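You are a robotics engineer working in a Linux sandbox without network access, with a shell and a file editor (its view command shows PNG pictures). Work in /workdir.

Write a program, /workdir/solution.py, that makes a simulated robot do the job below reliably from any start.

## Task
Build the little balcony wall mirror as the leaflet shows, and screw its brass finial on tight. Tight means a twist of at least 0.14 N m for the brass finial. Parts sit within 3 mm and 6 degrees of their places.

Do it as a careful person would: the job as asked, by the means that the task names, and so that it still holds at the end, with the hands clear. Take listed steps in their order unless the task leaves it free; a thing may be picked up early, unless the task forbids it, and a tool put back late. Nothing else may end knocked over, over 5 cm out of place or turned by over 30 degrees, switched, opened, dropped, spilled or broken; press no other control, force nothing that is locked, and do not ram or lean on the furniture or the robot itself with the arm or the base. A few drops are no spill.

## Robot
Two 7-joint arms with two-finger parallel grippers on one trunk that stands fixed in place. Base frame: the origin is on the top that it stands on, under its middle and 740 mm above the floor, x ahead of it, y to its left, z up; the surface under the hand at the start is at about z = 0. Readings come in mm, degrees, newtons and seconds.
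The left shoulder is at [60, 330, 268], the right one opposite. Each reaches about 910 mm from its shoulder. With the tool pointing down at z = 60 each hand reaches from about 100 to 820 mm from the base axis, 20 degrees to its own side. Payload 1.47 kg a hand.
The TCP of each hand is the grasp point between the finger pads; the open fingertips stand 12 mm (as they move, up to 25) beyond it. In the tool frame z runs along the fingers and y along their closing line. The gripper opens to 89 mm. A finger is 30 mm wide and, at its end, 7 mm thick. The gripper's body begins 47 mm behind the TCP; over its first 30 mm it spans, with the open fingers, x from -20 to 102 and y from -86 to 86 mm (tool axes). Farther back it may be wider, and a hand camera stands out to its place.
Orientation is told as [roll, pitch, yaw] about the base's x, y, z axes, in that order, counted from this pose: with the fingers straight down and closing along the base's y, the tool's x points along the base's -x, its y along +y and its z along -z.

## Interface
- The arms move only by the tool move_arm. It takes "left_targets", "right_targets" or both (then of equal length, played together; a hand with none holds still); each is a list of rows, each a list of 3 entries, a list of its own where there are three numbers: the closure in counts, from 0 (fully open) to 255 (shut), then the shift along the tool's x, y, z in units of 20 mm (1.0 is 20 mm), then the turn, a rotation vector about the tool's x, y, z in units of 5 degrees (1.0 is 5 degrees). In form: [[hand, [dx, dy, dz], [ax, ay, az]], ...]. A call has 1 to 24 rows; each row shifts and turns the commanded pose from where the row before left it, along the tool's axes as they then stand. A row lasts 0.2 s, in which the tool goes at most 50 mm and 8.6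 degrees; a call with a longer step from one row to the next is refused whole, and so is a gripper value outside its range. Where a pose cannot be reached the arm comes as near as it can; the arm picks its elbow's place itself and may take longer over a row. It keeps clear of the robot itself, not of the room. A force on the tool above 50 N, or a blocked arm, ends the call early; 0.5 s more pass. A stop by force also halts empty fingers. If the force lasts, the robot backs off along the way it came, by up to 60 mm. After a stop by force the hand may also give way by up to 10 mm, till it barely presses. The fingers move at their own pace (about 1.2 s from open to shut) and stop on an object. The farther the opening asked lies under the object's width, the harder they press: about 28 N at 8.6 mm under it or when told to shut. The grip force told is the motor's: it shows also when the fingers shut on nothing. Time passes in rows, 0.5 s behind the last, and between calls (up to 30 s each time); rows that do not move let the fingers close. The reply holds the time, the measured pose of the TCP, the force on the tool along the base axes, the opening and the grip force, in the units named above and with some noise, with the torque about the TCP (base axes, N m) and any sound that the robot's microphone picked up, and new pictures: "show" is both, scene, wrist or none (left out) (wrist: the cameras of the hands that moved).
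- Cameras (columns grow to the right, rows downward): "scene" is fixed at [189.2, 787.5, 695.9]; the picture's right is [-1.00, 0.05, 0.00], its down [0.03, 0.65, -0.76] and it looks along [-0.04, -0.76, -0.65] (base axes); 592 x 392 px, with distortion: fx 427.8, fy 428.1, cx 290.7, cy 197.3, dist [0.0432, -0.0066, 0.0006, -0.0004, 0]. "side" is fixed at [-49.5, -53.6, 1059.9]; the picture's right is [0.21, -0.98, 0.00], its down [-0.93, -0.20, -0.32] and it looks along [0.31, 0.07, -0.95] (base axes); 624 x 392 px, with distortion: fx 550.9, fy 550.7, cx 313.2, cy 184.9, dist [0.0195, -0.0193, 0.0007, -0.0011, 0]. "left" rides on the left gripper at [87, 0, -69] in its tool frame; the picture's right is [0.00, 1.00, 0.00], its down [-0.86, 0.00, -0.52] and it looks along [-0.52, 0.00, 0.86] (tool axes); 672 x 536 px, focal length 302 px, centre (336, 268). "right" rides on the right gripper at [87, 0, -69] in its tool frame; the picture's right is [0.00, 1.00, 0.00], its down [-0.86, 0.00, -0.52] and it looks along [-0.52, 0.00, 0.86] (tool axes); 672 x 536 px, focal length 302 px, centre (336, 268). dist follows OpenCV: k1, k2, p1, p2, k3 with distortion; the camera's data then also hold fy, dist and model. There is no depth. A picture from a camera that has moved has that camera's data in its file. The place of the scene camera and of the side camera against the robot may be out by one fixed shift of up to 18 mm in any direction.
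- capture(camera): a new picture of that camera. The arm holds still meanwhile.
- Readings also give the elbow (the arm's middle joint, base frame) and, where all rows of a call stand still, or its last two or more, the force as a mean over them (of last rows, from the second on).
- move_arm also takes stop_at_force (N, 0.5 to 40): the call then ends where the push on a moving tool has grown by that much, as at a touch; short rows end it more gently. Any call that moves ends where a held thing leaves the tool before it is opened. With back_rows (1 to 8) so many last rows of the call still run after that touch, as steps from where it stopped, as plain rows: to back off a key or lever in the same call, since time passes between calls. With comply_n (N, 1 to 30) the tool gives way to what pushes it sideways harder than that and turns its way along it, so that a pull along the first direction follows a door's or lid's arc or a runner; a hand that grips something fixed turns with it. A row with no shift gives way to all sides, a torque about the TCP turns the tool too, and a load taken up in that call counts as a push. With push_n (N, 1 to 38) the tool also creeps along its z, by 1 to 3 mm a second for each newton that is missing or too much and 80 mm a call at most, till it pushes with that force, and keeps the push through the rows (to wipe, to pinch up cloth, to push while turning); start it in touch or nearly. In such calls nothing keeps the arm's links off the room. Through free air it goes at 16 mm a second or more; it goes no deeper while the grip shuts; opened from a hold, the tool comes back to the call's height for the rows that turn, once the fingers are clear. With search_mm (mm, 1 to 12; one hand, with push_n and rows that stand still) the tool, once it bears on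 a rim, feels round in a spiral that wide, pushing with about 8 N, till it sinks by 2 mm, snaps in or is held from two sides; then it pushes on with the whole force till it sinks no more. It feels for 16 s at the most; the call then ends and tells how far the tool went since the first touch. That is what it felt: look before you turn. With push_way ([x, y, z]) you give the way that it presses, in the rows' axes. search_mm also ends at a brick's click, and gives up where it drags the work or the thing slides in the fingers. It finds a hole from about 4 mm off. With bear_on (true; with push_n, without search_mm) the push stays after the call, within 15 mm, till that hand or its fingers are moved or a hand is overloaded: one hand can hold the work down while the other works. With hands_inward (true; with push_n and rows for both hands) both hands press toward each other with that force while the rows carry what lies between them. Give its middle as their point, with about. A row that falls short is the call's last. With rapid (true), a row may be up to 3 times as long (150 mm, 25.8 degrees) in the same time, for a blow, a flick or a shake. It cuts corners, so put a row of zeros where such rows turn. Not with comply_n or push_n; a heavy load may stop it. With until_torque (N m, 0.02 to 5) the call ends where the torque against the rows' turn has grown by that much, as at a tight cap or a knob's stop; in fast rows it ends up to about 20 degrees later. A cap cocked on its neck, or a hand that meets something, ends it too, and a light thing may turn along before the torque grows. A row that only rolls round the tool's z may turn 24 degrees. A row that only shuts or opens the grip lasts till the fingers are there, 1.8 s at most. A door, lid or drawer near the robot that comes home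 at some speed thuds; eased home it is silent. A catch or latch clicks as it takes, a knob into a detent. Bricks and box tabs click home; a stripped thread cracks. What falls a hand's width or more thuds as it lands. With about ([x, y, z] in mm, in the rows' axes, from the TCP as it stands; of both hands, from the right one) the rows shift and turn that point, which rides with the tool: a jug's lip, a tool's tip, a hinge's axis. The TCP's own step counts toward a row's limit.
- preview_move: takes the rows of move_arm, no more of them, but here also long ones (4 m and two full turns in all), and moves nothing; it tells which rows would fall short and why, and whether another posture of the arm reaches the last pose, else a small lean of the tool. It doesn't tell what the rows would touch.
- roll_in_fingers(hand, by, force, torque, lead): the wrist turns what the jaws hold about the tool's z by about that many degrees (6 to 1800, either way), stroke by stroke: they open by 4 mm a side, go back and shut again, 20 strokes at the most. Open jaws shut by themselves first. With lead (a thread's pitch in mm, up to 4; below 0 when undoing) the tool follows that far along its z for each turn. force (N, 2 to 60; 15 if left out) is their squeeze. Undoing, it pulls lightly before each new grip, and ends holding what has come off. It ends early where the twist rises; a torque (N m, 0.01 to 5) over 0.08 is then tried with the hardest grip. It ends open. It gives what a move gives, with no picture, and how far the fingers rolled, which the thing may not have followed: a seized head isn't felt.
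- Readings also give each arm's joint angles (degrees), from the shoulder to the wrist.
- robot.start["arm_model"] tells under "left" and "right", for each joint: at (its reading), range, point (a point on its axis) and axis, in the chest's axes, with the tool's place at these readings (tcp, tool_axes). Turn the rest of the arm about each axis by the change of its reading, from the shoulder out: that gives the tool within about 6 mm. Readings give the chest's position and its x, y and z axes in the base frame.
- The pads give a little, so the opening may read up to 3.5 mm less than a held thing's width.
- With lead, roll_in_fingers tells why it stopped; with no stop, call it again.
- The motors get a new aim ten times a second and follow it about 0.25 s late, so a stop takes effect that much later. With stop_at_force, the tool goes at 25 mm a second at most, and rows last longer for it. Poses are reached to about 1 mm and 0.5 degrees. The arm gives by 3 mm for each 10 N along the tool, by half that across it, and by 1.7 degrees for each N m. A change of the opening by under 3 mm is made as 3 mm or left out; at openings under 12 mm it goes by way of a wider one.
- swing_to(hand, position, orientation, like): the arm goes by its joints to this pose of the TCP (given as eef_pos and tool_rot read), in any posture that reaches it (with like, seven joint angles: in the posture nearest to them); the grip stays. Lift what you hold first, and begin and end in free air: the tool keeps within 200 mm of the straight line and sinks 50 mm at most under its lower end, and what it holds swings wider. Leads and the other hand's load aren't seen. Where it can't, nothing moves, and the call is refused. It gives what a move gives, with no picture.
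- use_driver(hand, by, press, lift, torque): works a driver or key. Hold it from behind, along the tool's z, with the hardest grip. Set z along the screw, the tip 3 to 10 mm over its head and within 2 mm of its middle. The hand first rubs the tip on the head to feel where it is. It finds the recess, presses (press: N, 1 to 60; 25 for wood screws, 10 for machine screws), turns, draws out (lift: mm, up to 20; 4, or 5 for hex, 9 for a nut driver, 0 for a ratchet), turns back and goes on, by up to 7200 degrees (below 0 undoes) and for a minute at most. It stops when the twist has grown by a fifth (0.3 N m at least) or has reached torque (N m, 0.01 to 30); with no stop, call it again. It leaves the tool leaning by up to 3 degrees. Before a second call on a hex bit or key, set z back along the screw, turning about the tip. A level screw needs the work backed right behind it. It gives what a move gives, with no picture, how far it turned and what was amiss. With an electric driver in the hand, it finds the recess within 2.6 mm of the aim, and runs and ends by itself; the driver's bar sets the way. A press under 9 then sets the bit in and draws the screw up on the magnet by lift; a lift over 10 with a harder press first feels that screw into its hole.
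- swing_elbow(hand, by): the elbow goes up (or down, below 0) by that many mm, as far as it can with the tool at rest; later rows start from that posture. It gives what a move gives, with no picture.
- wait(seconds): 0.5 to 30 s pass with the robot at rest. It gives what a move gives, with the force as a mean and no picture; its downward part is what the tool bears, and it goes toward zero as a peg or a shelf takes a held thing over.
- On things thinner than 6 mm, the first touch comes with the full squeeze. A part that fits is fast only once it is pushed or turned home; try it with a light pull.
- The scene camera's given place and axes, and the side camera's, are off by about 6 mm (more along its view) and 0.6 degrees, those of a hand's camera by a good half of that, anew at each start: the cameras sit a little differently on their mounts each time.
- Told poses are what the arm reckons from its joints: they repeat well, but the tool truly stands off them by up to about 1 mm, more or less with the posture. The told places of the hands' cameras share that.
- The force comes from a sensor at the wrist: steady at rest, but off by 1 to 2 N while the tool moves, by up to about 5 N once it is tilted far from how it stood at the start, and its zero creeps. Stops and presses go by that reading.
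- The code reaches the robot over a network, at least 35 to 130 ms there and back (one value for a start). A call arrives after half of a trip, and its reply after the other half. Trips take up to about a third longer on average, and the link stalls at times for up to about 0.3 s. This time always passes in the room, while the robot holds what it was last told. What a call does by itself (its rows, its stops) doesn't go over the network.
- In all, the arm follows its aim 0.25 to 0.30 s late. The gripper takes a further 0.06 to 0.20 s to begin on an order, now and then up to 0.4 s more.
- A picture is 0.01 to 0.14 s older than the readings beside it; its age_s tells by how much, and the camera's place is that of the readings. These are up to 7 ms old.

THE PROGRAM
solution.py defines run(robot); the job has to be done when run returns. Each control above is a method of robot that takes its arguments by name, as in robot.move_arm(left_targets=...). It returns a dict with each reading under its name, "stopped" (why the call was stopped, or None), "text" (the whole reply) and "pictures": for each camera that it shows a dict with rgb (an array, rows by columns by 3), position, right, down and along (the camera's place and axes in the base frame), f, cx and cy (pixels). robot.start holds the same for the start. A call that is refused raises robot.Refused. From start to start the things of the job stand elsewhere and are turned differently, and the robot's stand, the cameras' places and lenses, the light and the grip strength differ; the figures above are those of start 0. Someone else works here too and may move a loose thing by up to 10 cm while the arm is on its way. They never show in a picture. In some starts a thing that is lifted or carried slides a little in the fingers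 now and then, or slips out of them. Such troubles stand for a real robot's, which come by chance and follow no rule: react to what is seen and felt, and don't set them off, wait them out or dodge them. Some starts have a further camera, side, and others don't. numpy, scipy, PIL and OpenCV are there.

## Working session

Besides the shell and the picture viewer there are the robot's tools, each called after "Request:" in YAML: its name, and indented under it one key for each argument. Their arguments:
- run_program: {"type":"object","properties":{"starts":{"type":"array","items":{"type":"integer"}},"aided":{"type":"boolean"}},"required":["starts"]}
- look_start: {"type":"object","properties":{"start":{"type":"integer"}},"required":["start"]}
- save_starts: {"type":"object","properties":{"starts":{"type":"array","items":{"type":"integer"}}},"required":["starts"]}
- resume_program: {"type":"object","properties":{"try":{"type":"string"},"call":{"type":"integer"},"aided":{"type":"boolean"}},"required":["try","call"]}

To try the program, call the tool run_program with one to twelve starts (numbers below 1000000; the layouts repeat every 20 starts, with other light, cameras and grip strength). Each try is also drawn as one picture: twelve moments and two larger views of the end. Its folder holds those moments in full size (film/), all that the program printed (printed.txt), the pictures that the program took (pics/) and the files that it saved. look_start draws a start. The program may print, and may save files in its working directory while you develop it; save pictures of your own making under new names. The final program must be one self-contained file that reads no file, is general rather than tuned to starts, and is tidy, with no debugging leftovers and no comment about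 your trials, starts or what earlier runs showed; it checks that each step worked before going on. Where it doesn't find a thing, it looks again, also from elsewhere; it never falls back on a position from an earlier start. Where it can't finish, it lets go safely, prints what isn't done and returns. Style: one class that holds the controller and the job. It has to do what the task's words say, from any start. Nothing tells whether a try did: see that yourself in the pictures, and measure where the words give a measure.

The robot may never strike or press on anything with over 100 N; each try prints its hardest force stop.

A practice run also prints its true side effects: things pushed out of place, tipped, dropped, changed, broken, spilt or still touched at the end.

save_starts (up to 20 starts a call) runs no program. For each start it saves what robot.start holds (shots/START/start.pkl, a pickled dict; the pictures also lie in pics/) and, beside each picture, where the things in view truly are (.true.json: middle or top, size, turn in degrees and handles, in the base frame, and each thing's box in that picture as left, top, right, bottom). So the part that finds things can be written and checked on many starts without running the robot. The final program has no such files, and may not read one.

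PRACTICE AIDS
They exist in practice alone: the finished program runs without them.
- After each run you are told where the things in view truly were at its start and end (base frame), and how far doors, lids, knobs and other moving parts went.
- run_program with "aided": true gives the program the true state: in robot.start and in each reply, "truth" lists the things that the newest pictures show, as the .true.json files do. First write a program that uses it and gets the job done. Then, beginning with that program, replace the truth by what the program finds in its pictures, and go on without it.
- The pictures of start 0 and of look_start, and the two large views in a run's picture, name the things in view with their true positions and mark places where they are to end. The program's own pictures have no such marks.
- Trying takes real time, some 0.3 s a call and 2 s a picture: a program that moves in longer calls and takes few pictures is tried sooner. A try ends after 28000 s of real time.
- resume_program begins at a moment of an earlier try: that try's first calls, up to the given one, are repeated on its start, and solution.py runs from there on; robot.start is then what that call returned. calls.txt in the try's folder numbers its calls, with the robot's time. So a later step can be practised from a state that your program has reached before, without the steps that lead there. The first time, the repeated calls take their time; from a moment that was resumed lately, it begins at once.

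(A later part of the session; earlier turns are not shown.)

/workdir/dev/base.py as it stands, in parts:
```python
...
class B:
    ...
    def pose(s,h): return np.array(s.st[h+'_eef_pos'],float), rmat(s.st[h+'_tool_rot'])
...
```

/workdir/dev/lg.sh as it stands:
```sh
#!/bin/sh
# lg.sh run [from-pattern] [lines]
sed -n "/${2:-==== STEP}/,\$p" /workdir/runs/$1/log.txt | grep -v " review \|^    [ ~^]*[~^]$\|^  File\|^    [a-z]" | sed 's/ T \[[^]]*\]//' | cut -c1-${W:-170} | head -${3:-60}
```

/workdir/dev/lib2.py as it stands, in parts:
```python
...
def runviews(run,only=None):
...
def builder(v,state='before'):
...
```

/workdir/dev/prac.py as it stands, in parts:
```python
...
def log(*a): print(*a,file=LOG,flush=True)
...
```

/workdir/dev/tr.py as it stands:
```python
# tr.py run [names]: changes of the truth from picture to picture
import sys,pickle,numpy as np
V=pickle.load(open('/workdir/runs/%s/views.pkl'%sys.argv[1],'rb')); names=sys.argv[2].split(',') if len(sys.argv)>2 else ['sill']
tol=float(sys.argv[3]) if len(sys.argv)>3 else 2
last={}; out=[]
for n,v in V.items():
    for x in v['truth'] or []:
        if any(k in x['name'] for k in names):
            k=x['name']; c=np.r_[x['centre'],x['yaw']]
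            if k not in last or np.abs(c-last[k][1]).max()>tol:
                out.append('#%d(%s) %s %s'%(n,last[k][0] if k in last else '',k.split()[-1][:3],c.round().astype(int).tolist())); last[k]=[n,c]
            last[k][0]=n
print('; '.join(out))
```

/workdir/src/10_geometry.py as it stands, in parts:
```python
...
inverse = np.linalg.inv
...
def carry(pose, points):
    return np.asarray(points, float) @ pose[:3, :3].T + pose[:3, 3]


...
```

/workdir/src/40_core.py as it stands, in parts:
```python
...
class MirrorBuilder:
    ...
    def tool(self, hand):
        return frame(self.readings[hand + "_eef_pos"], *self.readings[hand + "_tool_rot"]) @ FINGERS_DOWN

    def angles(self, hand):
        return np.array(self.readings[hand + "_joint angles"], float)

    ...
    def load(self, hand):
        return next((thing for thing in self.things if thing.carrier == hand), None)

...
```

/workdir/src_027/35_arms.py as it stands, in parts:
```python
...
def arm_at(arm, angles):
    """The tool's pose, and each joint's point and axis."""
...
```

View /workdir/pics/a.png

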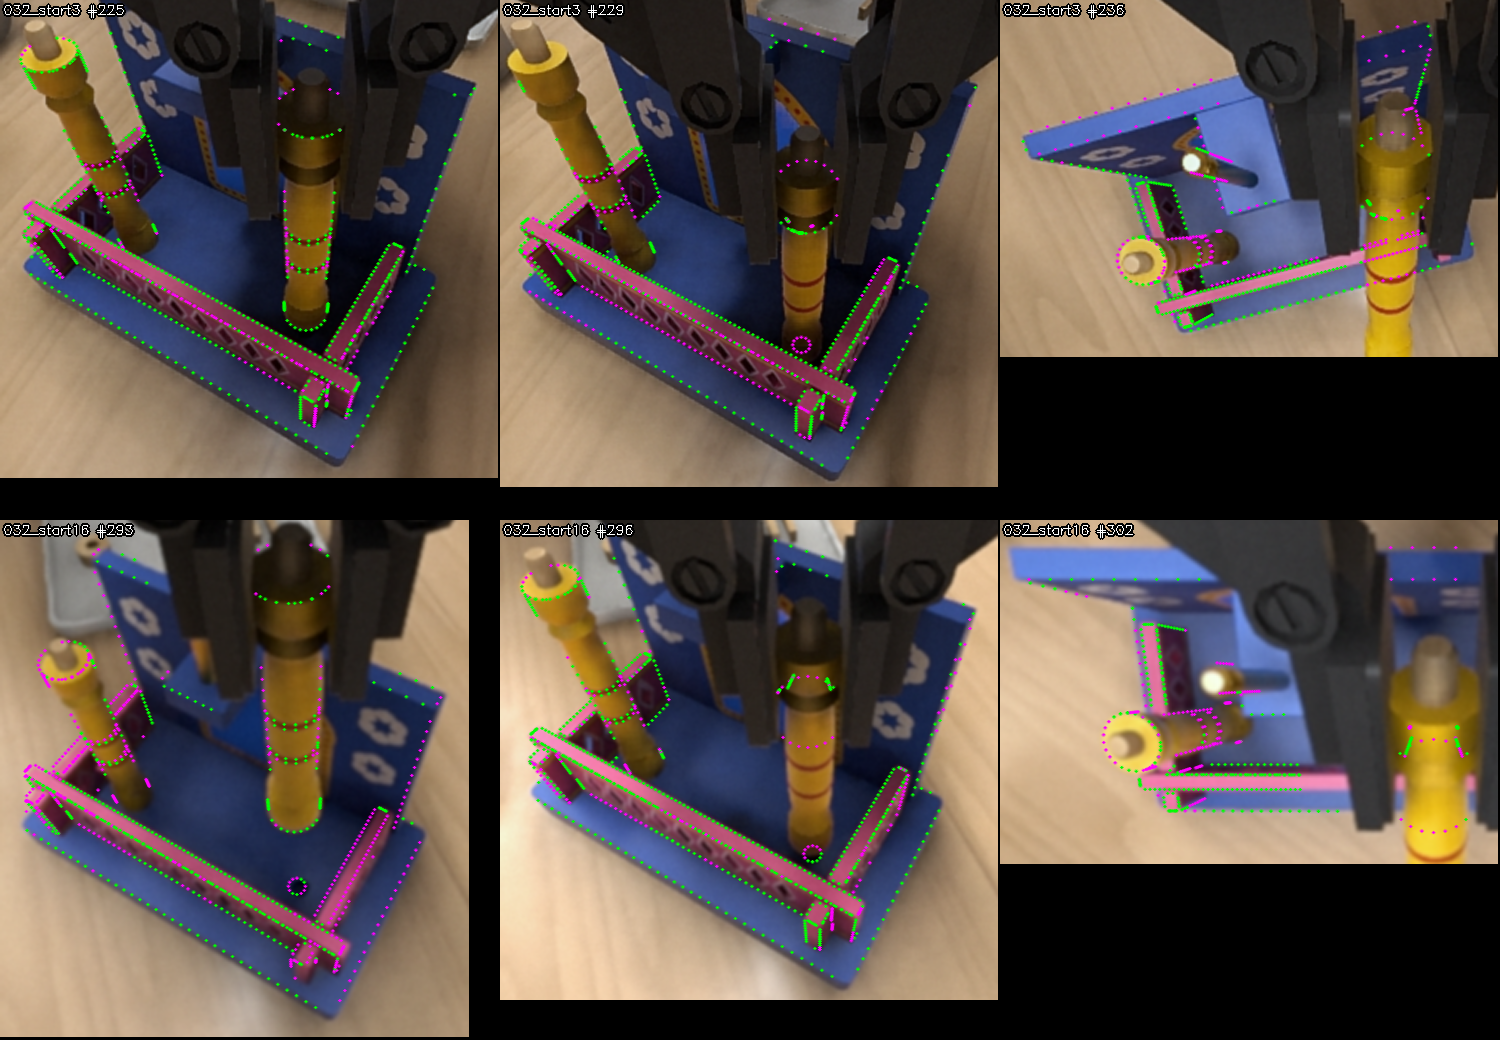

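```bash
cd /workdir; W=260 dev/lg.sh 032_start12 "STEP 7" 40; echo; W=220 dev/lg.sh 032_start14 "STEP 7" 50
```

```text
==== STEP 7 finial t451
plan right seat finial [201.9 -81.8  18.8] y-106.1 t112.1 0.0s 0 previews None
plan left seat finial [201.9 -81.8  18.8] y-106.1 t112.1 0.3s 2 previews None
plan right land finial [201.9 -81.8  18.8] y-106.1 t112.1 2.1s 4 previews cost 27.6 tool [200.4 -86.9  39.8] hd -106 lean 22 local [-21.5   0.   -3. ]
plan left land finial [201.9 -81.8  18.8] y-106.1 t112.1 1.9s 4 previews cost 27.8 tool [200.4 -86.9  39.8] hd 74 lean -22 local [21.5  0.  -3. ]
#348 hold finial m0.72 s1.00 m0.78 s1.00  [0.1, 0.2, 0.3, 0.0, 0.4, 0.2] gap 20.0
#349 hold finial m0.75 s1.00 m0.74 s1.00  [-0.0, -0.0, -0.0, 0.0, 0.0, -0.0] gap 20.0
PRESS finial short 5.0 at [370.4, -536.9, 31.6] F [0.0, 0.6, 0.6] #354
plan right seat finial [ 370.9 -533.8    9.4] y60.5 t89.9 0.0s 0 previews None
plan left seat finial [ 370.9 -533.8    9.4] y60.5 t89.9 0.2s 1 previews None
plan right land finial [ 370.9 -533.8    9.4] y60.5 t89.9 4.5s 4 previews cost 15.7 tool [ 379.3 -519.1   30.9] hd -120 lean 0 local [21.5  0.  17. ]
#376 hold finial m0.75 s1.00 m0.74 s1.00  [-0.3, 0.3, -0.0, 0.0, 0.1, 0.0] gap 20.0
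#377 hold finial m0.75 s1.00 m0.75 s1.00  [-0.0, 0.0, -0.0, 0.0, -0.0, -0.0] gap 20.0
   REFUSED swing_to it found no way there; nothing moved
PRESS finial short 3.1 at [370.4, -524.0, 28.2] F [0.2, 0.6, 0.8] #383
plan right seat finial [ 373.6 -531.6   -0.1] y16.0 t0.0 1.2s 4 previews cost 9.1 tool [ 373.6 -531.6   26.9] hd -209 lean 0 local [ 0.  0. 27.]
   #393 t548 swing_to {} -> [ 385.9 -643.4  321.1] F [0.1 3.6 1.6] gap 27.6 | stopped (right hand): the force on the tool passed its limit at 50 N (the readings are from after the stop); the commanded pose is now the measured one | head pan, tilt: [10.4, 61.8]
SETBACK #393 RuntimeError: the right hand was stopped on its way: stopped (right hand): the force on the tool passed its limit at 50 N (the readings are from after the stop); the commanded pose is now the measured one | add add fetch choose plan_grasp plan_gra
==== STEP 7 finial t548
plan right seat finial [ 373.6 -531.6   -0.1] y16.0 t0.0 1.2s 4 previews cost 9.1 tool [ 373.6 -531.6   26.9] hd -209 lean 0 local [ 0.  0. 27.]
plan left seat finial [ 373.6 -531.6   -0.1] y16.0 t0.0 1.6s 1 previews None
#411 hold finial m0.81 s1.00 m0.79 s1.00  [-0.1, 0.5, 0.1, -0.1, -0.2, -0.0] gap 20.8
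#417 hold finial m0.80 s1.00 m0.79 s1.00  [0.1, -0.0, 0.0, 0.4, 0.1, 0.0] gap 20.8
#417 sill True 0.90 [-0.32, -0.12, 0.45, -0.08, 0.34, 0.27] z-0.02
#420 hold finial m0.78 s1.00 m0.79 s1.00  [-0.1, 0.0, -0.0, -0.1, -0.1, -0.0] gap 20.8
#420 sill True 0.97 [0.16, 0.3, 0.03, 0.08, -0.01, -0.01] z0.01
PRESS finial short 8.2 at [244.1, 186.4, 203.3] F [0.4, 0.5, 0.8] #424
PRESS finial short 5.7 at [246.5, 182.5, 200.7] F [-0.1, 1.0, 0.1] #427
   #428 t650 roll_in_fingers {'by': np.float64(1778.5106119323873), 'lead': 1.0, 'torque': 0.05} -> [246.  182.9 198.8] F [0.4 0.8 0.1] gap 31.6 | None | head pan, tilt: [10.4, 61.8] stops so far: 1, the hardest at 50 N fingers rolled: 230.0 strokes: 8
   #439 t665 move_arm {'push_n': np.float64(6.3)} -> [246.3 183.4 198.4] F [-0.2 -2.5  6.4] gap 20.8 | None | right hand out of reach, approached as far as the arm can: row 1 (row 1: the arm would meet the robot's body; short by 0.0 mm and 4.0 degrees) head pa
SETBACK #439 RuntimeError: the right hand falls short | add add fasten tighten tighten roll roll play
   #441 t668 move_arm {'stop_at_force': 10} -> [246.  183.5 206.8] F [ 0.2  1.  -0.2] gap 32.8 | None | right hand out of reach, approached as far as the arm can: row 4 (row 4: the arm would meet the other arm; short by 5.0 mm and 0.0 degrees) head pan, tilt: 
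==== STEP 7 finial t668
#442 SEAT finial False m0.93 s1.00 [1.5, -0.5, 3.3, -0.1, -1.0, 0.0, -0.1]
   #444 t670 move_arm {} -> [246.  183.5 206.6] F [ 0.1  1.  -0.2] gap 32.8 | None | right hand out of reach, approached as far as the arm can: row 1 (row 1: the arm would meet the other arm; short by 25.0 mm and 0.0 degrees) head pan, tilt: [10.4, 61.8] stops
SETBACK #444 RuntimeError: the right hand falls short | add add check_seat <genexpr> inspect look_from travel move play
   #445 t670 move_arm {'stop_at_force': 10} -> [246.  183.5 206.6] F [ 0.2  1.  -0.3] gap 32.8 | None | right hand out of reach, approached as far as the arm can: row 1 (row 1: the arm would meet the other arm; short by 5.0 mm and 0.0 degrees) head pan, tilt: 
==== STEP 7 finial t670
#446 SEAT finial False m0.91 s1.00 [1.5, -0.5, 3.3, -0.2, -0.9, 0.0, -0.1]
   #448 t672 move_arm {} -> [246.  183.5 206.5] F [0.1 0.8 0. ] gap 32.8 | None | right hand out of reach, approached as far as the arm can: row 1 (row 1: the arm would meet the other arm; short by 25.0 mm and 0.0 degrees) head pan, tilt: [10.4, 61.8] stops so

==== STEP 7 finial t489
plan right seat finial [ 114.  -141.     9.5] y-83.7 t90.0 0.2s 1 previews None
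plan left seat finial [ 114.  -141.     9.5] y-83.7 t90.0 0.0s 0 previews None
plan right land finial [ 114.  -141.     9.5] y-83.7 t90.0 3.9s 4 previews cost 25.5 tool [ 113.7 -138.    31. ] hd -84 lean -0 local [-21.5   0.   -3. ]
plan left land finial [ 114.  -141.     9.5] y-83.7 t90.0 3.0s 4 previews cost 25.9 tool [ 115.3 -152.    32.9] hd -84 lean -15 local [-23.3   0.   11.1]
SETBACK #376 RuntimeError: the right hand cannot come down to the finial | add add fetch pick find_again
==== STEP 7 finial t516
plan right seat finial [ 115.9 -140.6    9.1] y-83.8 t90.1 0.0s 0 previews None
plan left seat finial [ 115.9 -140.6    9.1] y-83.8 t90.1 0.2s 2 previews None
plan right land finial [ 115.9 -140.6    9.1] y-83.8 t90.1 3.6s 4 previews cost 25.7 tool [ 115.6 -137.7   30.6] hd -264 lean -0 local [21.5  0.  -3. ]
plan left land finial [ 115.9 -140.6    9.1] y-83.8 t90.1 2.9s 4 previews cost 26.1 tool [ 115.6 -137.7   30.6] hd -84 lean 0 local [-21.5   0.   -3. ]
   #399 t548 move_arm {} -> [ 117.2 -135.    30.5] F [0.3 0.  0.2] gap 20.3 | None | right hand out of reach, approached as far as the arm can: row 1 (row 1: joint 4, 7 at its end (1 is at the shoulder); short by 5.0 mm 
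SETBACK #399 RuntimeError: the right hand falls short | add add fetch pick grip move play
==== STEP 7 finial t552
#401 hold finial m0.82 s1.00 m0.80 s1.00  [0.3, -1.8, 0.1, -0.0, -0.2, 0.2] gap 20.3
SETBACK #403 RuntimeError: the right hand finds no free way | add add fetch set_aside travel route
==== STEP 7 finial t565
#405 hold finial m0.85 s1.00 m0.85 s1.00  [0.0, -0.0, 0.0, 0.0, 0.0, 0.0] gap 20.3
PRESS finial short 4.6 at [411.3, -482.4, 30.5] F [-0.2, 0.0, 0.4] #410
plan right seat finial [ 410.4 -488.1   14. ] y-120.5 t112.0 0.0s 0 previews None
plan left seat finial [ 410.4 -488.1   14. ] y-120.5 t112.0 0.3s 1 previews None
plan right land finial [ 410.4 -488.1   14. ] y-120.5 t112.0 2.9s 4 previews cost 22.4 tool [ 404.7 -498.    34.5] hd 59 lean -37 local [23.3  0.   2.9]
plan left land finial [ 410.4 -488.1   14. ] y-120.5 t112.0 2.6s 0 previews None
   #421 t594 swing_to {} -> [ 440.  -513.   234.4] F [-0.1 -0.9  0.3] gap 36.5 | stopped (right hand): the arm was blocked; the commanded pose is now the measured one | the right wrist leant on something, up to 56 N stop
SETBACK #421 RuntimeError: the right hand was stopped on its way: stopped (right hand): the arm was blocked; the commanded pose is now the measured one | add add fetch pick travel swing
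==== STEP 7 finial t598
plan right seat finial [ 410.4 -488.1   14. ] y-120.5 t112.0 0.0s 0 previews None
plan left seat finial [ 410.4 -488.1   14. ] y-120.5 t112.0 0.2s 1 previews None
plan right land finial [ 410.4 -488.1   14. ] y-120.5 t112.0 2.8s 4 previews cost 22.4 tool [ 404.7 -498.    34.5] hd 59 lean -37 local [23.3  0.   2.9]
plan left land finial [ 410.4 -488.1   14. ] y-120.5 t112.0 2.5s 0 previews None
   #429 t608 swing_to {} -> [ 441.4 -518.7  256.4] F [-0.2  0.3  0.4] gap 36.5 | stopped (right hand): the arm was blocked; the commanded pose is now the measured one | the right wrist leant on something, up to 39 N stop
SETBACK #429 RuntimeError: the right hand was stopped on its way: stopped (right hand): the arm was blocked; the commanded pose is now the measured one | add add fetch pick travel swing
==== STEP 7 finial t611
plan right seat finial [ 410.4 -488.1   14. ] y-120.5 t112.0 0.0s 0 previews None
plan left seat finial [ 410.4 -488.1   14. ] y-120.5 t112.0 0.2s 1 previews None
plan right land finial [ 410.4 -488.1   14. ] y-120.5 t112.0 2.7s 4 previews cost 22.4 tool [ 404.7 -498.    34.5] hd 59 lean -37 local [23.3  0.   2.9]
plan left land finial [ 410.4 -488.1   14. ] y-120.5 t112.0 2.4s 0 previews None
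   #437 t622 swing_to {} -> [ 441.6 -519.7  258.5] F [-0.3 -0.1  0.1] gap 36.5 | stopped (right hand): the arm was blocked; the commanded pose is now the measured one | the right wrist leant on something, up to 49 N stop
SETBACK #437 RuntimeError: the right hand was stopped on its way: stopped (right hand): the arm was blocked; the commanded pose is now the measured one | add add fetch pick travel swing
==== STEP 7 finial t624
plan right seat finial [ 410.4 -488.1   14. ] y-120.5 t112.0 0.0s 0 previews None
plan left seat finial [ 410.4 -488.1   14. ] y-120.5 t112.0 0.2s 1 previews None
plan right land finial [ 410.4 -488.1   14. ] y-120.5 t112.0 2.6s 4 previews cost 22.4 tool [ 404.7 -498.    34.5] hd 59 lean -37 local [23.3  0.   2.9]
plan left land finial [ 410.4 -488.1   14. ] y-120.5 t112.0 2.4s 0 previews None
   #445 t634 swing_to {} -> [ 436.2 -509.1  221.3] F [ 0.1 -0.1  0.5] gap 36.5 | stopped (right hand): the arm was blocked; the commanded pose is now the measured one | the right wrist leant on something, up to 50 N stop
SETBACK #445 RuntimeError: the right hand was stopped on its way: stopped (right hand): the arm was blocked; the commanded pose is now the measured one | add add fetch pick travel swing
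==== STEP 7 finial t638
plan right seat finial [ 410.4 -488.1   14. ] y-120.5 t112.0 0.0s 0 previews None
plan left seat finial [ 410.4 -488.1   14. ] y-120.5 t112.0 0.2s 1 previews None
plan right land finial [ 410.4 -488.1   14. ] y-120.5 t112.0 2.8s 4 previews cost 22.4 tool [ 404.7 -498.    34.5] hd 59 lean -37 local [23.3  0.   2.9]
```

```bash
cd /workdir; W=220 dev/lg.sh 032_start18 "STEP 7" 30; echo; W=170 dev/lg.sh 032_start7 "STEP 6" 400 | grep -v "^PRESS" | head -70
```

```text
==== STEP 7 finial t530
plan right seat finial [ 129.6 -235.1    9.9] y-42.4 t90.1 0.0s 0 previews None
plan left seat finial [ 129.6 -235.1    9.9] y-42.4 t90.1 0.2s 1 previews None
   #419 preview right  the arm would meet the robot's body; short by 87.0 mm and 21.0 degrees; no clea
plan right land finial [ 129.6 -235.1    9.9] y-42.4 t90.1 2.0s 9 previews cost 28.4 tool [ 142.4 -244.9   32.2] hd -132 lean -30 local [ 10. -20.  16.]
plan left land finial [ 129.6 -235.1    9.9] y-42.4 t90.1 1.5s 0 previews None
#439 hold finial m0.98 s1.00 m0.98 s1.00  [-1.0, -0.2, -0.5, 0.1, -0.0, -0.1] gap 31.5
#440 hold finial m0.97 s1.00 m0.98 s1.00  [0.0, 0.0, 0.0, -0.0, 0.0, -0.0] gap 31.5
   #444 t569 move_arm {'stop_at_force': 6} -> [ 369.7 -560.6   46.8] F [ 0.1 -0.1  0.7] gap 0.0 | stopped in row 3 (right hand): the held thing left the tool; the commanded pose is now the measured one | 
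SETBACK #444 RuntimeError: the right hand meets something where it would put the finial down | add add fetch set_aside
==== STEP 7 finial t575
plan right seat finial [ 352.4 -565.4   13.7] y86.1 t112.1 0.0s 0 previews None
plan left seat finial [ 352.4 -565.4   13.7] y86.1 t112.1 0.1s 1 previews None
plan right land finial [ 352.4 -565.4   13.7] y86.1 t112.1 2.6s 4 previews cost 22.4 tool [ 352.8 -560.1   34.7] hd -94 lean -22 local [21.5  0.  -3. ]
plan left land finial [ 352.4 -565.4   13.7] y86.1 t112.1 2.1s 0 previews None
#475 hold finial m0.86 s1.00 m0.85 s1.00  [-0.1, -0.4, 0.1, 0.0, -0.0, -0.1] gap 20.4
#476 hold finial m0.86 s1.00 m0.87 s1.00  [0.0, 0.0, -0.0, -0.0, -0.0, 0.0] gap 20.4
PRESS finial short 3.7 at [379.8, -560.3, 30.3] F [0.7, 0.2, 0.3] #481
plan right seat finial [ 367.9 -556.7    0.2] y11.0 t0.0 1.2s 4 previews cost 7.7 tool [ 368.  -556.7   27.2] hd 86 lean 0 local [ 0.  0. 27.]
plan right seat finial [ 375.2 -557.    10. ] y179.6 t90.0 0.0s 0 previews None
plan left seat finial [ 375.2 -557.    10. ] y179.6 t90.0 0.2s 1 previews None
plan right land finial [ 375.2 -557.    10. ] y179.6 t90.0 4.5s 4 previews cost 14.1 tool [ 354.5 -556.8   29.3] hd -180 lean 60 local [-19.4   0.   20.6]
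#510 hold finial m0.84 s1.00 m0.85 s1.00  [-0.4, 0.6, -0.1, -0.3, -0.1, 0.2] gap 19.5
#511 hold finial m0.84 s1.00 m0.86 s1.00  [0.0, -0.0, 0.0, -0.1, 0.0, 0.0] gap 19.5
   REFUSED swing_to it found no way there; nothing moved
PRESS finial short 4.6 at [345.5, -560.3, 31.8] F [0.5, -0.2, -0.3] #517
plan right seat finial [ 348.3 -560.2   -0.3] y6.0 t0.1 1.1s 4 previews cost 8.9 tool [ 348.2 -560.3   26.7] hd 6 lean -0 local [ 0.  0. 27.]
plan left seat finial [ 348.3 -560.2   -0.3] y6.0 t0.1 1.7s 1 previews None
plan right seat finial [ 376.  -623.2   -0.8] y16.0 t0.2 0.9s 4 previews cost 11.0 tool [ 376.  -623.1   26.1] hd -89 lean -0 local [ 0.  0. 27.]
plan left seat finial [ 376.  -623.2   -0.8] y16.0 t0.2 1.6s 2 previews None

==== STEP 6 dome t352
plan right seat dome [  39.1 -146.9   -0.1] y-6.0 t0.1 31.3s 4 previews cost 10.5 tool [  41.8 -152.8   28.4] hd -246 lean 10 local [-6.5  0.  28.5]
plan left seat dome [  39.1 -146.9   -0.1] y-6.0 t0.1 2.3s 6 previews cost 4.1 tool [  39.1 -146.8   27. ] hd -51 lean -0 local [ 0.   0.  27.1]
#308 hold dome m0.57 s1.00 m0.60 s1.00 wide0.60 [-0.1, 0.1, 0.5, -0.2, 0.6, -0.0] gap 50.4
#312 hold dome m0.54 s1.00 m0.56 s1.00 wide0.60 [0.0, -0.1, -0.0, 0.1, -0.1, 0.0] gap 50.4
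#312 sill True 0.84 [0.42, -0.69, 1.28, -0.0, -0.02, 0.25] z-0.25
#315 hold dome m0.51 s1.00 m0.56 s1.00 wide0.56 [0.0, -0.0, -0.0, -0.0, 0.0, -0.0] gap 50.4
#315 sill True 0.86 [0.09, 0.11, -0.09, 0.07, 0.04, 0.05] z-0.33
#326 hold dome m0.44 s0.88 m0.46 s0.86 wide0.59 [-7.3, 0.1, 11.5, -0.1, 14.3, 0.1] gap 50.4
SETBACK #326 RuntimeError: the dome has slid in the fingers instead of going in | add add insert
==== STEP 6 dome t442
#331 hold dome m0.58 s1.00 m0.61 s1.00  [-0.1, -0.2, 0.3, 0.2, 0.1, -0.0] gap 50.4
#331 sill True 0.79 [-0.15, 0.19, -0.47, 0.02, -0.0, 0.02] z-0.80
#334 hold dome m0.55 s1.00 m0.58 s1.00 wide0.60 [0.0, 0.2, -0.3, -0.2, -0.3, 0.0] gap 50.4
#334 sill True 0.82 [0.2, -0.16, 0.45, -0.03, -0.0, 0.01] z-0.35
SETBACK #670 RuntimeError: the dome does not go into its seat | add add insert feel_in
==== STEP 6 dome t805
#672 hold dome m0.46 s1.00 m0.45 s1.00 wide0.57 [-14.8, 1.0, 18.7, -0.1, 91.4, 0.1] gap 49.1
plan left seat dome [385.5 513.7   2.6] y5.0 t0.0 0.9s 4 previews cost 2.8 tool [385.5 513.7  29.7] hd -70 lean -0 local [ 0.   0.  27.1]
plan left seat dome [377.3 510.3   1.5] y-11.0 t0.2 1.4s 4 previews cost 3.2 tool [377.2 510.4  28.6] hd -11 lean -0 local [ 0.   0.  27.1]
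plan left seat dome [389.2 510.1   1.9] y9.0 t0.1 1.3s 4 previews cost 3.1 tool [389.2 510.1  29. ] hd -66 lean -0 local [ 0.   0.  27.1]
plan left seat dome [377.7 510.    1.7] y9.0 t0.1 1.4s 4 previews cost 3.2 tool [377.6 510.   28.8] hd -141 lean 0 local [ 0.   0.  27.1]
plan left seat dome [377.6 510.4   1.9] y-0.0 t0.1 1.4s 4 previews cost 3.1 tool [377.5 510.4  29. ] hd -150 lean 0 local [ 0.   0.  27.1]
plan left seat dome [377.8 510.3   1.8] y-9.0 t0.1 1.4s 4 previews cost 3.1 tool [377.7 510.4  28.9] hd -9 lean -0 local [ 0.   0.  27.1]
plan left seat dome [389.2 510.    1.8] y-9.0 t0.1 1.4s 4 previews cost 3.1 tool [389.2 510.1  28.9] hd -9 lean -0 local [ 0.   0.  27.1]
plan left seat dome [377.8 510.6   1.8] y-15.0 t0.2 1.3s 4 previews cost 3.1 tool [377.8 510.6  28.8] hd -15 lean -0 local [ 0.   0.  27.1]
plan left seat dome [389.4 509.9   1.8] y-15.0 t0.1 1.3s 4 previews cost 3.1 tool [389.4 510.   28.9] hd -15 lean -0 local [ 0.   0.  27.1]
plan left seat dome [377.6 510.2   2. ] y-15.0 t0.2 1.4s 4 previews cost 3.0 tool [377.5 510.2  29. ] hd -15 lean -0 local [ 0.   0.  27.1]
SETBACK #913 RuntimeError: the dome is not where it seems to be | add add fetch
==== STEP 6 dome t1187
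plan left seat dome [389.3 509.7   1.8] y-15.0 t0.1 1.5s 4 previews cost 3.1 tool [389.3 509.7  28.9] hd -15 lean -0 local [ 0.   0.  27.1]
plan left seat dome [377.1 510.3   1.7] y-15.0 t0.1 1.4s 4 previews cost 3.1 tool [377.1 510.2  28.8] hd -165 lean 0 local [ 0.   0.  27.1]
plan left seat dome [377.4 510.1   1.9] y-13.0 t0.1 1.5s 4 previews cost 3.1 tool [377.4 510.1  29. ] hd -13 lean -0 local [ 0.   0.  27.1]
plan left seat dome [389.4 509.8   1.8] y-6.0 t0.1 1.4s 4 previews cost 3.1 tool [389.4 509.9  28.9] hd -6 lean -0 local [ 0.   0.  27.1]
plan left seat dome [377.7 510.1   2. ] y-12.0 t0.1 1.4s 4 previews cost 3.0 tool [377.6 510.1  29. ] hd -12 lean -0 local [ 0.   0.  27.1]
plan left seat dome [389.5 509.7   1.8] y-14.0 t0.1 1.4s 4 previews cost 3.1 tool [389.5 509.8  28.9] hd -14 lean -0 local [ 0.   0.  27.1]
plan left seat dome [377.4 510.3   1.7] y-14.0 t0.1 1.7s 4 previews cost 3.1 tool [377.3 510.3  28.8] hd -14 lean -0 local [ 0.   0.  27.1]
plan left seat dome [389.4 509.7   1.8] y6.0 t0.1 1.6s 4 previews cost 3.1 tool [389.3 509.7  28.9] hd -69 lean -0 local [ 0.   0.  27.1]
plan left seat dome [377.5 510.2   1.7] y3.0 t0.2 1.5s 4 previews cost 3.1 tool [377.4 510.2  28.8] hd 78 lean 0 local [ 0.   0.  27.1]
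plan left seat dome [376.7 510.5   1.4] y-12.0 t0.1 1.5s 4 previews cost 3.3 tool [376.6 510.5  28.5] hd -12 lean -0 local [ 0.   0.  27.1]
SETBACK #1146 RuntimeError: the dome is not where it seems to be | add add fetch
==== STEP 6 dome t1560
plan left seat dome [389.4 509.9   1.8] y12.0 t0.1 1.5s 4 previews cost 3.1 tool [389.4 509.9  28.9] hd -63 lean -0 local [ 0.   0.  27.1]
plan left seat dome [377.7 510.2   2. ] y-12.0 t0.2 1.5s 4 previews cost 3.0 tool [377.6 510.2  29. ] hd -12 lean -0 local [ 0.   0.  27.1]
plan left seat dome [389.3 509.8   1.8] y-12.0 t0.1 1.5s 4 previews cost 3.1 tool [389.3 509.8  28.9] hd -12 lean -0 local [ 0.   0.  27.1]
plan left seat dome [378.4 510.2   1.8] y-6.0 t0.1 1.5s 4 previews cost 3.1 tool [378.3 510.2  28.8] hd -6 lean -0 local [ 0.   0.  27.1]
plan left seat dome [389.5 510.4   1.8] y-8.0 t0.1 1.5s 4 previews cost 3.1 tool [389.5 510.4  28.9] hd -8 lean -0 local [ 0.   0.  27.1]
plan left seat dome [377.9 510.5   1.8] y9.0 t0.2 1.5s 4 previews cost 3.1 tool [377.9 510.6  28.9] hd 84 lean 0 local [ 0.   0.  27.1]
plan left seat dome [377.6 510.    2. ] y9.0 t0.2 1.6s 4 previews cost 3.1 tool [377.5 510.   29.1] hd 84 lean 0 local [ 0.   0.  27.1]
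plan left seat dome [377.  510.1   1.4] y15.0 t0.1 1.5s 4 previews cost 3.3 tool [376.9 510.1  28.5] hd -60 lean -0 local [ 0.   0.  27.1]
plan left seat dome [387.7 507.5   1.7] y-5.0 t0.1 1.5s 4 previews cost 3.2 tool [387.7 507.5  28.7] hd 70 lean 0 local [ 0.   0.  27.1]
plan left seat dome [377.9 510.3   1.8] y-5.0 t0.2 1.5s 4 previews cost 3.1 tool [377.8 510.3  28.9] hd -155 lean 0 local [ 0.   0.  27.1]
SETBACK #1382 RuntimeError: the dome is not where it seems to be | add add fetch
==== STEP 6 dome t1935
plan left seat dome [376.8 510.3   1.5] y3.0 t0.1 1.4s 4 previews cost 3.2 tool [376.7 510.4  28.6] hd -72 lean -0 local [ 0.   0.  27.1]
plan left seat dome [387.  506.9   1.8] y-14.0 t0.1 1.4s 4 previews cost 3.1 tool [387.  506.9  28.9] hd -89 lean -0 local [ 0.   0.  27.1]
plan left seat dome [377.3 510.5   1.6] y-14.0 t0.1 1.4s 4 previews cost 3.2 tool [377.2 510.5  28.7] hd -164 lean 0 local [ 0.   0.  27.1]
#1465 hold dome m0.53 s1.00 m0.59 s1.00 wide0.63 [-0.3, 0.3, -0.6, -0.1, -0.0, -0.0] gap 50.4
#1469 hold dome m0.52 s1.00 m0.55 s1.00 wide0.63 [-0.0, -0.2, 0.1, 0.1, -0.0, 0.0] gap 50.4
#1469 sill True 0.71 [1.06, -1.29, 0.25, -0.37, -0.18, 0.62] z-0.24
#1472 hold dome m0.52 s1.00 m0.57 s1.00 wide0.61 [0.0, 0.0, -0.0, -0.0, -0.0, -0.0] gap 50.4
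#1472 sill True 0.79 [0.26, 0.87, 0.0, 0.77, -0.14, -0.01] z-0.23
SETBACK #1841 RuntimeError: the dome does not go into its seat | add add insert feel_in
==== STEP 6 dome t2464
#1846 hold dome m0.56 s1.00 m0.59 s1.00 wide0.62 [0.0, 1.5, 0.0, 0.1, -0.1, 0.0] gap 49.7
#1846 sill False 0.27 [0.0, -0.0, -0.0, 0.0, -0.0, -0.0] z-0.23
#1846 sill False 0.27 [0.0, -0.0, -0.0, 0.0, -0.0, -0.0] z-0.23
#1850 hold dome m0.51 s1.00 m0.55 s1.00 wide0.57 [0.0, -0.0, 0.0, -0.0, -0.0, -0.0] gap 49.7
#1850 sill True 0.70 [-0.17, 0.36, 0.41, -0.04, -0.01, -0.08] z0.11
#1853 hold dome m0.53 s1.00 m0.53 s1.00 wide0.60 [-0.0, -0.1, -0.1, 0.1, -0.0, 0.0] gap 49.7
```

```bash
cd /workdir; python3 dev/tr.py 032_start7 sill,dome,red 2; grep -n " review " runs/032_start7/log.txt | awk -F'#' '$2+0>670 && $2+0<760' | cut -c1-220; python3 - <<'E'
import pickle
V=pickle.load(open('/workdir/runs/032_start7/views.pkl','rb'))
print([n for n in V if 300<n<760])
print([x for x in V[[n for n in V if n>700][0]]['truth'] if 'dome' in x['name']])
E
```

```text
#4() sil [333, 62, 88, 73]; #4() can [353, -187, 16, -90]; #4() dom [39, -141, 14, -75]; #105(97) sil [336, 62, 88, 73]; #263(256) can [353, -187, 76, -90]; #268(263) can [255, 85, 258, 73]; #271(268) can [332, 62, 194, 73]; #279(271) can [333, 63, 129, 73]; #308(301) dom [39, -141, 74, -75]; #312(308) dom [327, 65, 260, 139]; #315(312) dom [327, 64, 199, 140]; #326(315) dom [326, 65, 154, 140]; #331(326) dom [333, 63, 270, 139]; #334(331) dom [334, 61, 208, 140]; #672(334) sil [331, 61, 88, 72]; #672(334) can [327, 62, 129, 72]; #672(334) dom [337, 64, 246, 108]; #681(672) dom [385, 510, 14, -37]; #1465(1458) dom [386, 510, 74, -37]; #1469(1465) dom [324, 62, 255, -73]; #1472(1469) dom [325, 62, 193, -72]; #1846(1472) sil [316, 60, 88, 72]; #1846(1472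) can [312, 61, 129, 71]; #1846(1472) dom [321, 62, 261, -95]; #1850(1846) dom [306, 63, 262, -95]; #1853(1850) dom [305, 64, 201, -95]; #1857(1853) dom [304, 64, 281, -97]; #1866(1857) dom [363, 514, 14, -20]
252:#681 review left 0.5s: leal:0.91 rait:0.99(e3,1,0) cant:1.00 sils:0.82(e7,1,0) domd:0.69(e4,0,-180) finf:0.66(e16,0,0)
254:#688 review left 0.2s: leal:0.91 rait:1.00(e3,1,0) cant:1.00 sils:0.82(e7,1,0) domd:0.78(e4,0,-180) finf:0.66(e16,0,0)
255:#691 review left 0.5s: leal:0.91 rait:1.00(e3,1,0) cant:1.00 sils:0.82(e7,1,0) domd:0.40(e4,0,-180) finf:0.66(e16,0,0)
257:#722 review left 0.4s: leal:1.00 rait:0.94(e4,0,0) cant:1.00 sils:0.77 domd:0.75(e4,0,-180) finf:0.71(e18,0,0)
259:#729 review left 0.4s: leal:1.00 rait:1.00(e3,1,0) cant:1.00 sils:0.77 domd:0.79(e3,0,-180) finf:0.71(e18,0,0)
260:#732 review left 0.3s: leal:1.00 rait:1.00(e3,1,0) cant:1.00 sils:0.77 domd:0.39(e3,0,-180) finf:0.71(e18,0,0)
[301, 308, 312, 315, 326, 331, 334, 672, 681, 688, 691, 694, 696, 698, 700, 702, 704, 706, 708, 712, 715, 722, 729, 732, 735, 737, 739, 741, 743, 745, 747, 749, 753, 756]
[{'name': 'white dome', 'centre': [385.0, 510.0, 14.0], 'size': [51.0, 51.0, 28.0], 'yaw': -37.0, 'tilt': 180, 'foot_top_z': [0.0, 28.0]}]
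```

```bash
cd /workdir; grep -H "left the tool" runs/*/log.txt | cut -c1-210; echo; python3 - <<'E'
import glob,re,ast
for f in sorted(glob.glob('runs/029*/log.txt')+glob.glob('runs/032*/log.txt')):
    for l in open(f):
        m=re.match(r'#(\d+) hold (.*?) m(.*) (\[.*\]) gap',l)
        if m:
            v=ast.literal_eval(m[4])
            if max(map(abs,v[:3]))>2 or max(map(abs,v[3:]))>2: print(f.split('/')[1],l.strip()[:150])
E
```

```text
runs/029_start1/log.txt:   #389 t522 move_arm {'stop_at_force': 6} -> [462.2 224.2  69.2] F [0.2 0.2 1. ] gap 0.0 | stopped in row 3 (left hand): the held thing left the tool; the commanded pose is now the meas
runs/029_start1/log.txt:SETBACK #389 RuntimeError: the left hand was stopped on its way: stopped in row 3 (left hand): the held thing left the tool; the commanded pose is now the measured one | add add fetch se
runs/029_start1/log.txt:   #829 t1111 move_arm {} -> [493.2 222.4  91.8] F [0.6 1.3 0.4] gap 0.0 | stopped in row 2 (left hand): the held thing left the tool; the commanded pose is now the measured one | 
runs/029_start1/log.txt:SETBACK #829 RuntimeError: the left hand was stopped on its way: stopped in row 2 (left hand): the held thing left the tool; the commanded pose is now the measured one | add add fetch pi
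runs/032_start18/log.txt:   #444 t569 move_arm {'stop_at_force': 6} -> [ 369.7 -560.6   46.8] F [ 0.1 -0.1  0.7] gap 0.0 | stopped in row 3 (right hand): the held thing left the tool; the commanded pose is now 
runs/032_start18/log.txt:   #560 t749 move_arm {'stop_at_force': 10} -> [ 393.2 -642.    88.4] F [0.7 0.4 0.1] gap 0.0 | stopped in row 1 (right hand): the held thing left the tool; the commanded pose is now th

029_start1 #92 hold short railing m0.71 s1.00 [-1.09, -0.48, 4.79, -0.09, -1.86, -0.04, -0.13] gap 6.1
029_start1 #383 hold finial m0.89 s1.00 [-0.05, -0.22, 1.53, 0.05, 6.54, 0.05, -0.1] gap 20.9
029_start1 #485 hold finial m0.48 s1.00 [-0.26, -0.48, 2.22, 0.01, -13.61, 0.03, -0.37] gap 20.5
029_start9 #108 hold short railing m0.79 s1.00 [-0.09, 0.11, 2.56, -0.0, 3.11, 0.1, 0.04] gap 5.9
029_start9 #193 hold long railing m0.87 s1.00 [0.05, 0.06, 0.89, -0.2, 4.17, -0.04, -0.03] gap 5.9
029_start9 #302 hold canopy m0.96 s0.91 [0.78, 1.06, 3.8, -0.11, -2.87, -0.56, -0.11] gap 53.9
032_start1 #51 hold short railing m0.68 s1.00 m0.82 s1.00  [-0.8, -0.0, -0.3, 0.1, 4.6, 0.0] gap 6.1
032_start1 #188 hold pillar m0.58 s1.00 m0.69 s1.00  [0.3, 0.3, 3.1, 0.6, 0.4, -0.0] gap 16.3
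032_start1 #417 hold canopy m0.71 s0.91 m0.88 s0.91  [0.5, -0.0, 3.7, -0.1, -1.7, 0.1] gap 54.0
032_start13 #294 hold dome m0.49 s0.88 m0.49 s0.85 wide0.65 [-7.0, 0.1, 12.0, 0.1, 16.6, -0.0] gap 49.6
032_start13 #556 hold dome m0.46 s1.00 m0.57 s1.00 wide0.61 [3.2, -0.4, 0.4, -0.1, -11.6, 0.0] gap 49.3
032_start13 #705 hold finial m0.67 s1.00 m0.78 s1.00  [-1.5, -1.0, 0.5, -0.0, 2.6, -0.0] gap 20.8
032_start14 #208 hold pillar m0.53 s0.93 m0.54 s0.93 wide0.75 [12.7, -0.7, 11.0, -0.3, -48.6, -0.2] gap 16.8
032_start14 #215 hold pillar m0.40 s1.00 m0.54 s1.00 wide0.80 [-16.7, 0.4, 5.8, 2.2, 64.2, 0.7] gap 16.8
032_start16 #296 hold pillar m0.43 s1.00 m0.47 s1.00 wide0.68 [13.0, -0.3, 14.7, -0.3, -49.6, -0.1] gap 16.4
032_start16 #316 hold pillar m0.48 s1.00 m0.62 s1.00  [-0.2, 0.5, -2.9, 0.2, 1.0, 0.3] gap 16.4
032_start16 #321 hold pillar m0.56 s1.00 m0.51 s1.00 wide0.66 [0.2, 1.1, 9.5, 0.2, -1.5, 0.3] gap 16.4
032_start17 #56 hold short railing m0.62 s1.00 m0.92 s1.00  [-1.6, -0.1, 0.1, -0.2, 7.7, -0.2] gap 6.0
032_start17 #269 hold canopy m0.82 s0.91 m0.96 s0.91  [0.8, -0.1, 3.6, 0.1, -2.8, 0.0] gap 54.1
032_start3 #229 hold pillar m0.47 s0.93 m0.46 s0.93 wide0.73 [11.2, 0.4, 4.1, 0.2, -41.2, 0.1] gap 16.7
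032_start7 #188 hold pillar m0.49 s0.91 m0.53 s0.91 wide0.64 [13.2, 0.5, 10.8, 0.0, -50.7, 0.0] gap 16.4
032_start7 #195 hold pillar m0.48 s1.00 m0.48 s1.00 wide0.71 [-13.5, -0.2, 0.8, 0.2, 47.9, 0.1] gap 16.4
032_start7 #326 hold dome m0.44 s0.88 m0.46 s0.86 wide0.59 [-7.3, 0.1, 11.5, -0.1, 14.3, 0.1] gap 50.4
032_start7 #672 hold dome m0.46 s1.00 m0.45 s1.00 wide0.57 [-14.8, 1.0, 18.7, -0.1, 91.4, 0.1] gap 49.1
```

```bash
cd /workdir; W=200 dev/lg.sh 032_start18 "#517" 30;  python3 dev/tr.py 032_start18 finial 2; python3 dev/tr.py 032_start14 finial 2;  python3 dev/tr.py 032_start12 finial 2; sed -n 388,396p runs/032_start12/calls.txt | cut -c1-300
```

```text
PRESS finial short 4.6 at [345.5, -560.3, 31.8] F [0.5, -0.2, -0.3] #517
plan right seat finial [ 348.3 -560.2   -0.3] y6.0 t0.1 1.1s 4 previews cost 8.9 tool [ 348.2 -560.3   26.7] hd 6 lean -0 local [ 0.  0. 27.]
plan left seat finial [ 348.3 -560.2   -0.3] y6.0 t0.1 1.7s 1 previews None
plan right seat finial [ 376.  -623.2   -0.8] y16.0 t0.2 0.9s 4 previews cost 11.0 tool [ 376.  -623.1   26.1] hd -89 lean -0 local [ 0.  0. 27.]
plan left seat finial [ 376.  -623.2   -0.8] y16.0 t0.2 1.6s 2 previews None
plan right seat finial [ 388.3 -650.6   -0.3] y13.0 t0.1 0.1s 0 previews None
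plan left seat finial [ 388.3 -650.6   -0.3] y13.0 t0.1 0.3s 1 previews None
plan right land finial [ 388.3 -650.6   -0.3] y13.0 t0.1 7.2s 4 previews cost 9.3 tool [ 393.7 -642.1   28.2] hd -122 lean -0 local [-10.    0.   28.5]
#559 hold finial m0.01 s1.00 m0.01 s1.00 wide0.27 [0.0, 0.0, -0.0, 0.0, 0.0, -0.0] gap 19.9
SETBACK #559 RuntimeError: the finial lies in the fingers in no known way | add add fetch pick grip check_hold check_hold
   #560 t749 move_arm {'stop_at_force': 10} -> [ 393.2 -642.    88.4] F [0.7 0.4 0.1] gap 0.0 | stopped in row 1 (right hand): the held thing left the tool; the commanded pose is now the measured one 
==== STEP 7 finial t749
#561 hold finial   [0.0, 0.0, -0.0, 0.0, 0.0, -0.0] gap 0.0
PRESS finial short 0.5 at [349.6, -559.4, 24.8] F [0.6, -0.2, 0.2] #566
plan right seat finial [ 404.7 -670.9    9.1] y-42.2 t90.0 0.0s 0 previews None
plan left seat finial [ 404.7 -670.9    9.1] y-42.2 t90.0 0.3s 1 previews None
plan right land finial [ 404.7 -670.9    9.1] y-42.2 t90.0 1.0s 0 previews None
plan left land finial [ 404.7 -670.9    9.1] y-42.2 t90.0 1.0s 0 previews None
SETBACK #571 RuntimeError: there is no way to take the finial | add add fetch choose
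==== STEP 7 finial t773
plan right seat finial [ 404.7 -670.9    9.1] y-42.2 t90.0 0.0s 0 previews None
plan left seat finial [ 404.7 -670.9    9.1] y-42.2 t90.0 0.0s 0 previews None
plan right land finial [ 404.7 -670.9    9.1] y-42.2 t90.0 1.0s 0 previews None
plan left land finial [ 404.7 -670.9    9.1] y-42.2 t90.0 1.0s 0 previews None
SETBACK #571 RuntimeError: there is no way to take the finial | add add fetch choose
==== STEP 7 finial t773
plan right seat finial [ 404.7 -670.9    9.1] y-42.2 t90.0 0.0s 0 previews None
plan left seat finial [ 404.7 -670.9    9.1] y-42.2 t90.0 0.0s 0 previews None
plan right land finial [ 404.7 -670.9    9.1] y-42.2 t90.0 1.1s 0 previews None
plan left land finial [ 404.7 -670.9    9.1] y-42.2 t90.0 1.0s 0 previews None
#3() fin [143, -246, 10, -43]; #439(432) fin [142, -246, 70, -50]; #448(440) fin [353, -551, 8, 60]; #475(468) fin [352, -550, 68, 61]; #485(476) fin [359, -558, 10, 90]; #510(503) fin [358, -558, 71, 88]; #521(511) fin [348, -561, 16, -157]; #532(529) fin [379, -631, 16, -179]; #541(532) fin [388, -652, 16, -179]; #559(552) fin [391, -654, 19, -176]; #561(559) fin [416, -684, 10, -134]
#3() fin [118, -157, 10, -84]; #401(394) fin [119, -157, 90, -6]; #405(401) fin [120, -157, 170, -6]; #414(405) fin [402, -502, 10, -26]
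#3() fin [203, -95, 15, -132]; #234(227) fin [197, -97, 13, -167]; #348(341) fin [197, -97, 73, -167]; #358(349) fin [379, -520, 10, -30]; #376(369) fin [379, -520, 70, -30]; #387(377) fin [374, -532, 16, 148]; #411(404) fin [374, -532, 76, 148]; #417(411) fin [245, 182, 262, 40]; #420(417) fin [246, 183, 200, 41]; #442(420) fin [246, 184, 189, 124]
388 544.1 s preview_move
389 544.2 s preview_move
390 544.6 s preview_move
391 544.7 s preview_move
392 546.0 s move_arm
393 548.3 s swing_to
394 549.6 s preview_move
395 549.7 s preview_move
396 549.8 s preview_move
```

```bash
cd /workdir; ls runs/032_start12/film runs/032_start14/film | head -40; python3 - <<'E'
exec(open('/workdir/dev/lib2.py').read())
V=runviews('032_start12',[387]); v=V[387]; b=builder(v,'after')
arm=b.arms['right']; t,p,a=arm_at(arm,b.angles('right')); print(t[:3,3],v.tool[:3,3]); print(carry(inverse(t),p)); print(b.angles('right')); print(arm.limits)
print(p)
print([(x.kind,x.pose[:3,3]) for x in b.things if x.kind=='leaflet'])
E
```

```text
runs/032_start12/film:
00_0s.png
01_23s.png
02_60s.png
03_97s.png
04_123s.png
05_156s.png
06_196s.png
07_243s.png
08_300s.png
09_438s.png
10_544s.png
11_690s.png

runs/032_start14/film:
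00_0s.png
01_23s.png
02_69s.png
03_91s.png
04_121s.png
05_152s.png
06_201s.png
07_252s.png
08_319s.png
09_403s.png
10_528s.png
11_653s.png
[ 369.88 -523.43  112.92] [ 369.7 -524.   112.9]
[[ -13.98  170.48 -358.13]
 [ -13.98  170.48 -358.13]
 [ 206.54  209.41 -547.11]
 [ 234.54  172.71 -522.03]
 [  69.89   29.74 -246.81]
 [  69.89   29.74 -246.81]
 [  -0.03   -0.01 -149.8 ]]
[ -28.   -14.8   13.8  168.6 -119.7   43.4  157. ]
[[-175.  175.]
 [-116.  118.]
 [-175.  175.]
 [  -3.  181.]
 [-175.  175.]
 [ -95.  178.]
 [-175.  175.]]
[[  60.03 -329.98  268.1 ]
 [  60.03 -329.98  268.1 ]
 [  -6.05 -294.86  551.4 ]
 [  43.38 -306.95  564.45]
 [ 250.83 -378.35  290.29]
 [ 250.83 -378.35  290.29]
 [ 303.32 -409.06  183.11]]
[('leaflet', array([ 426.98, -159.12,    0.5 ]))]
```

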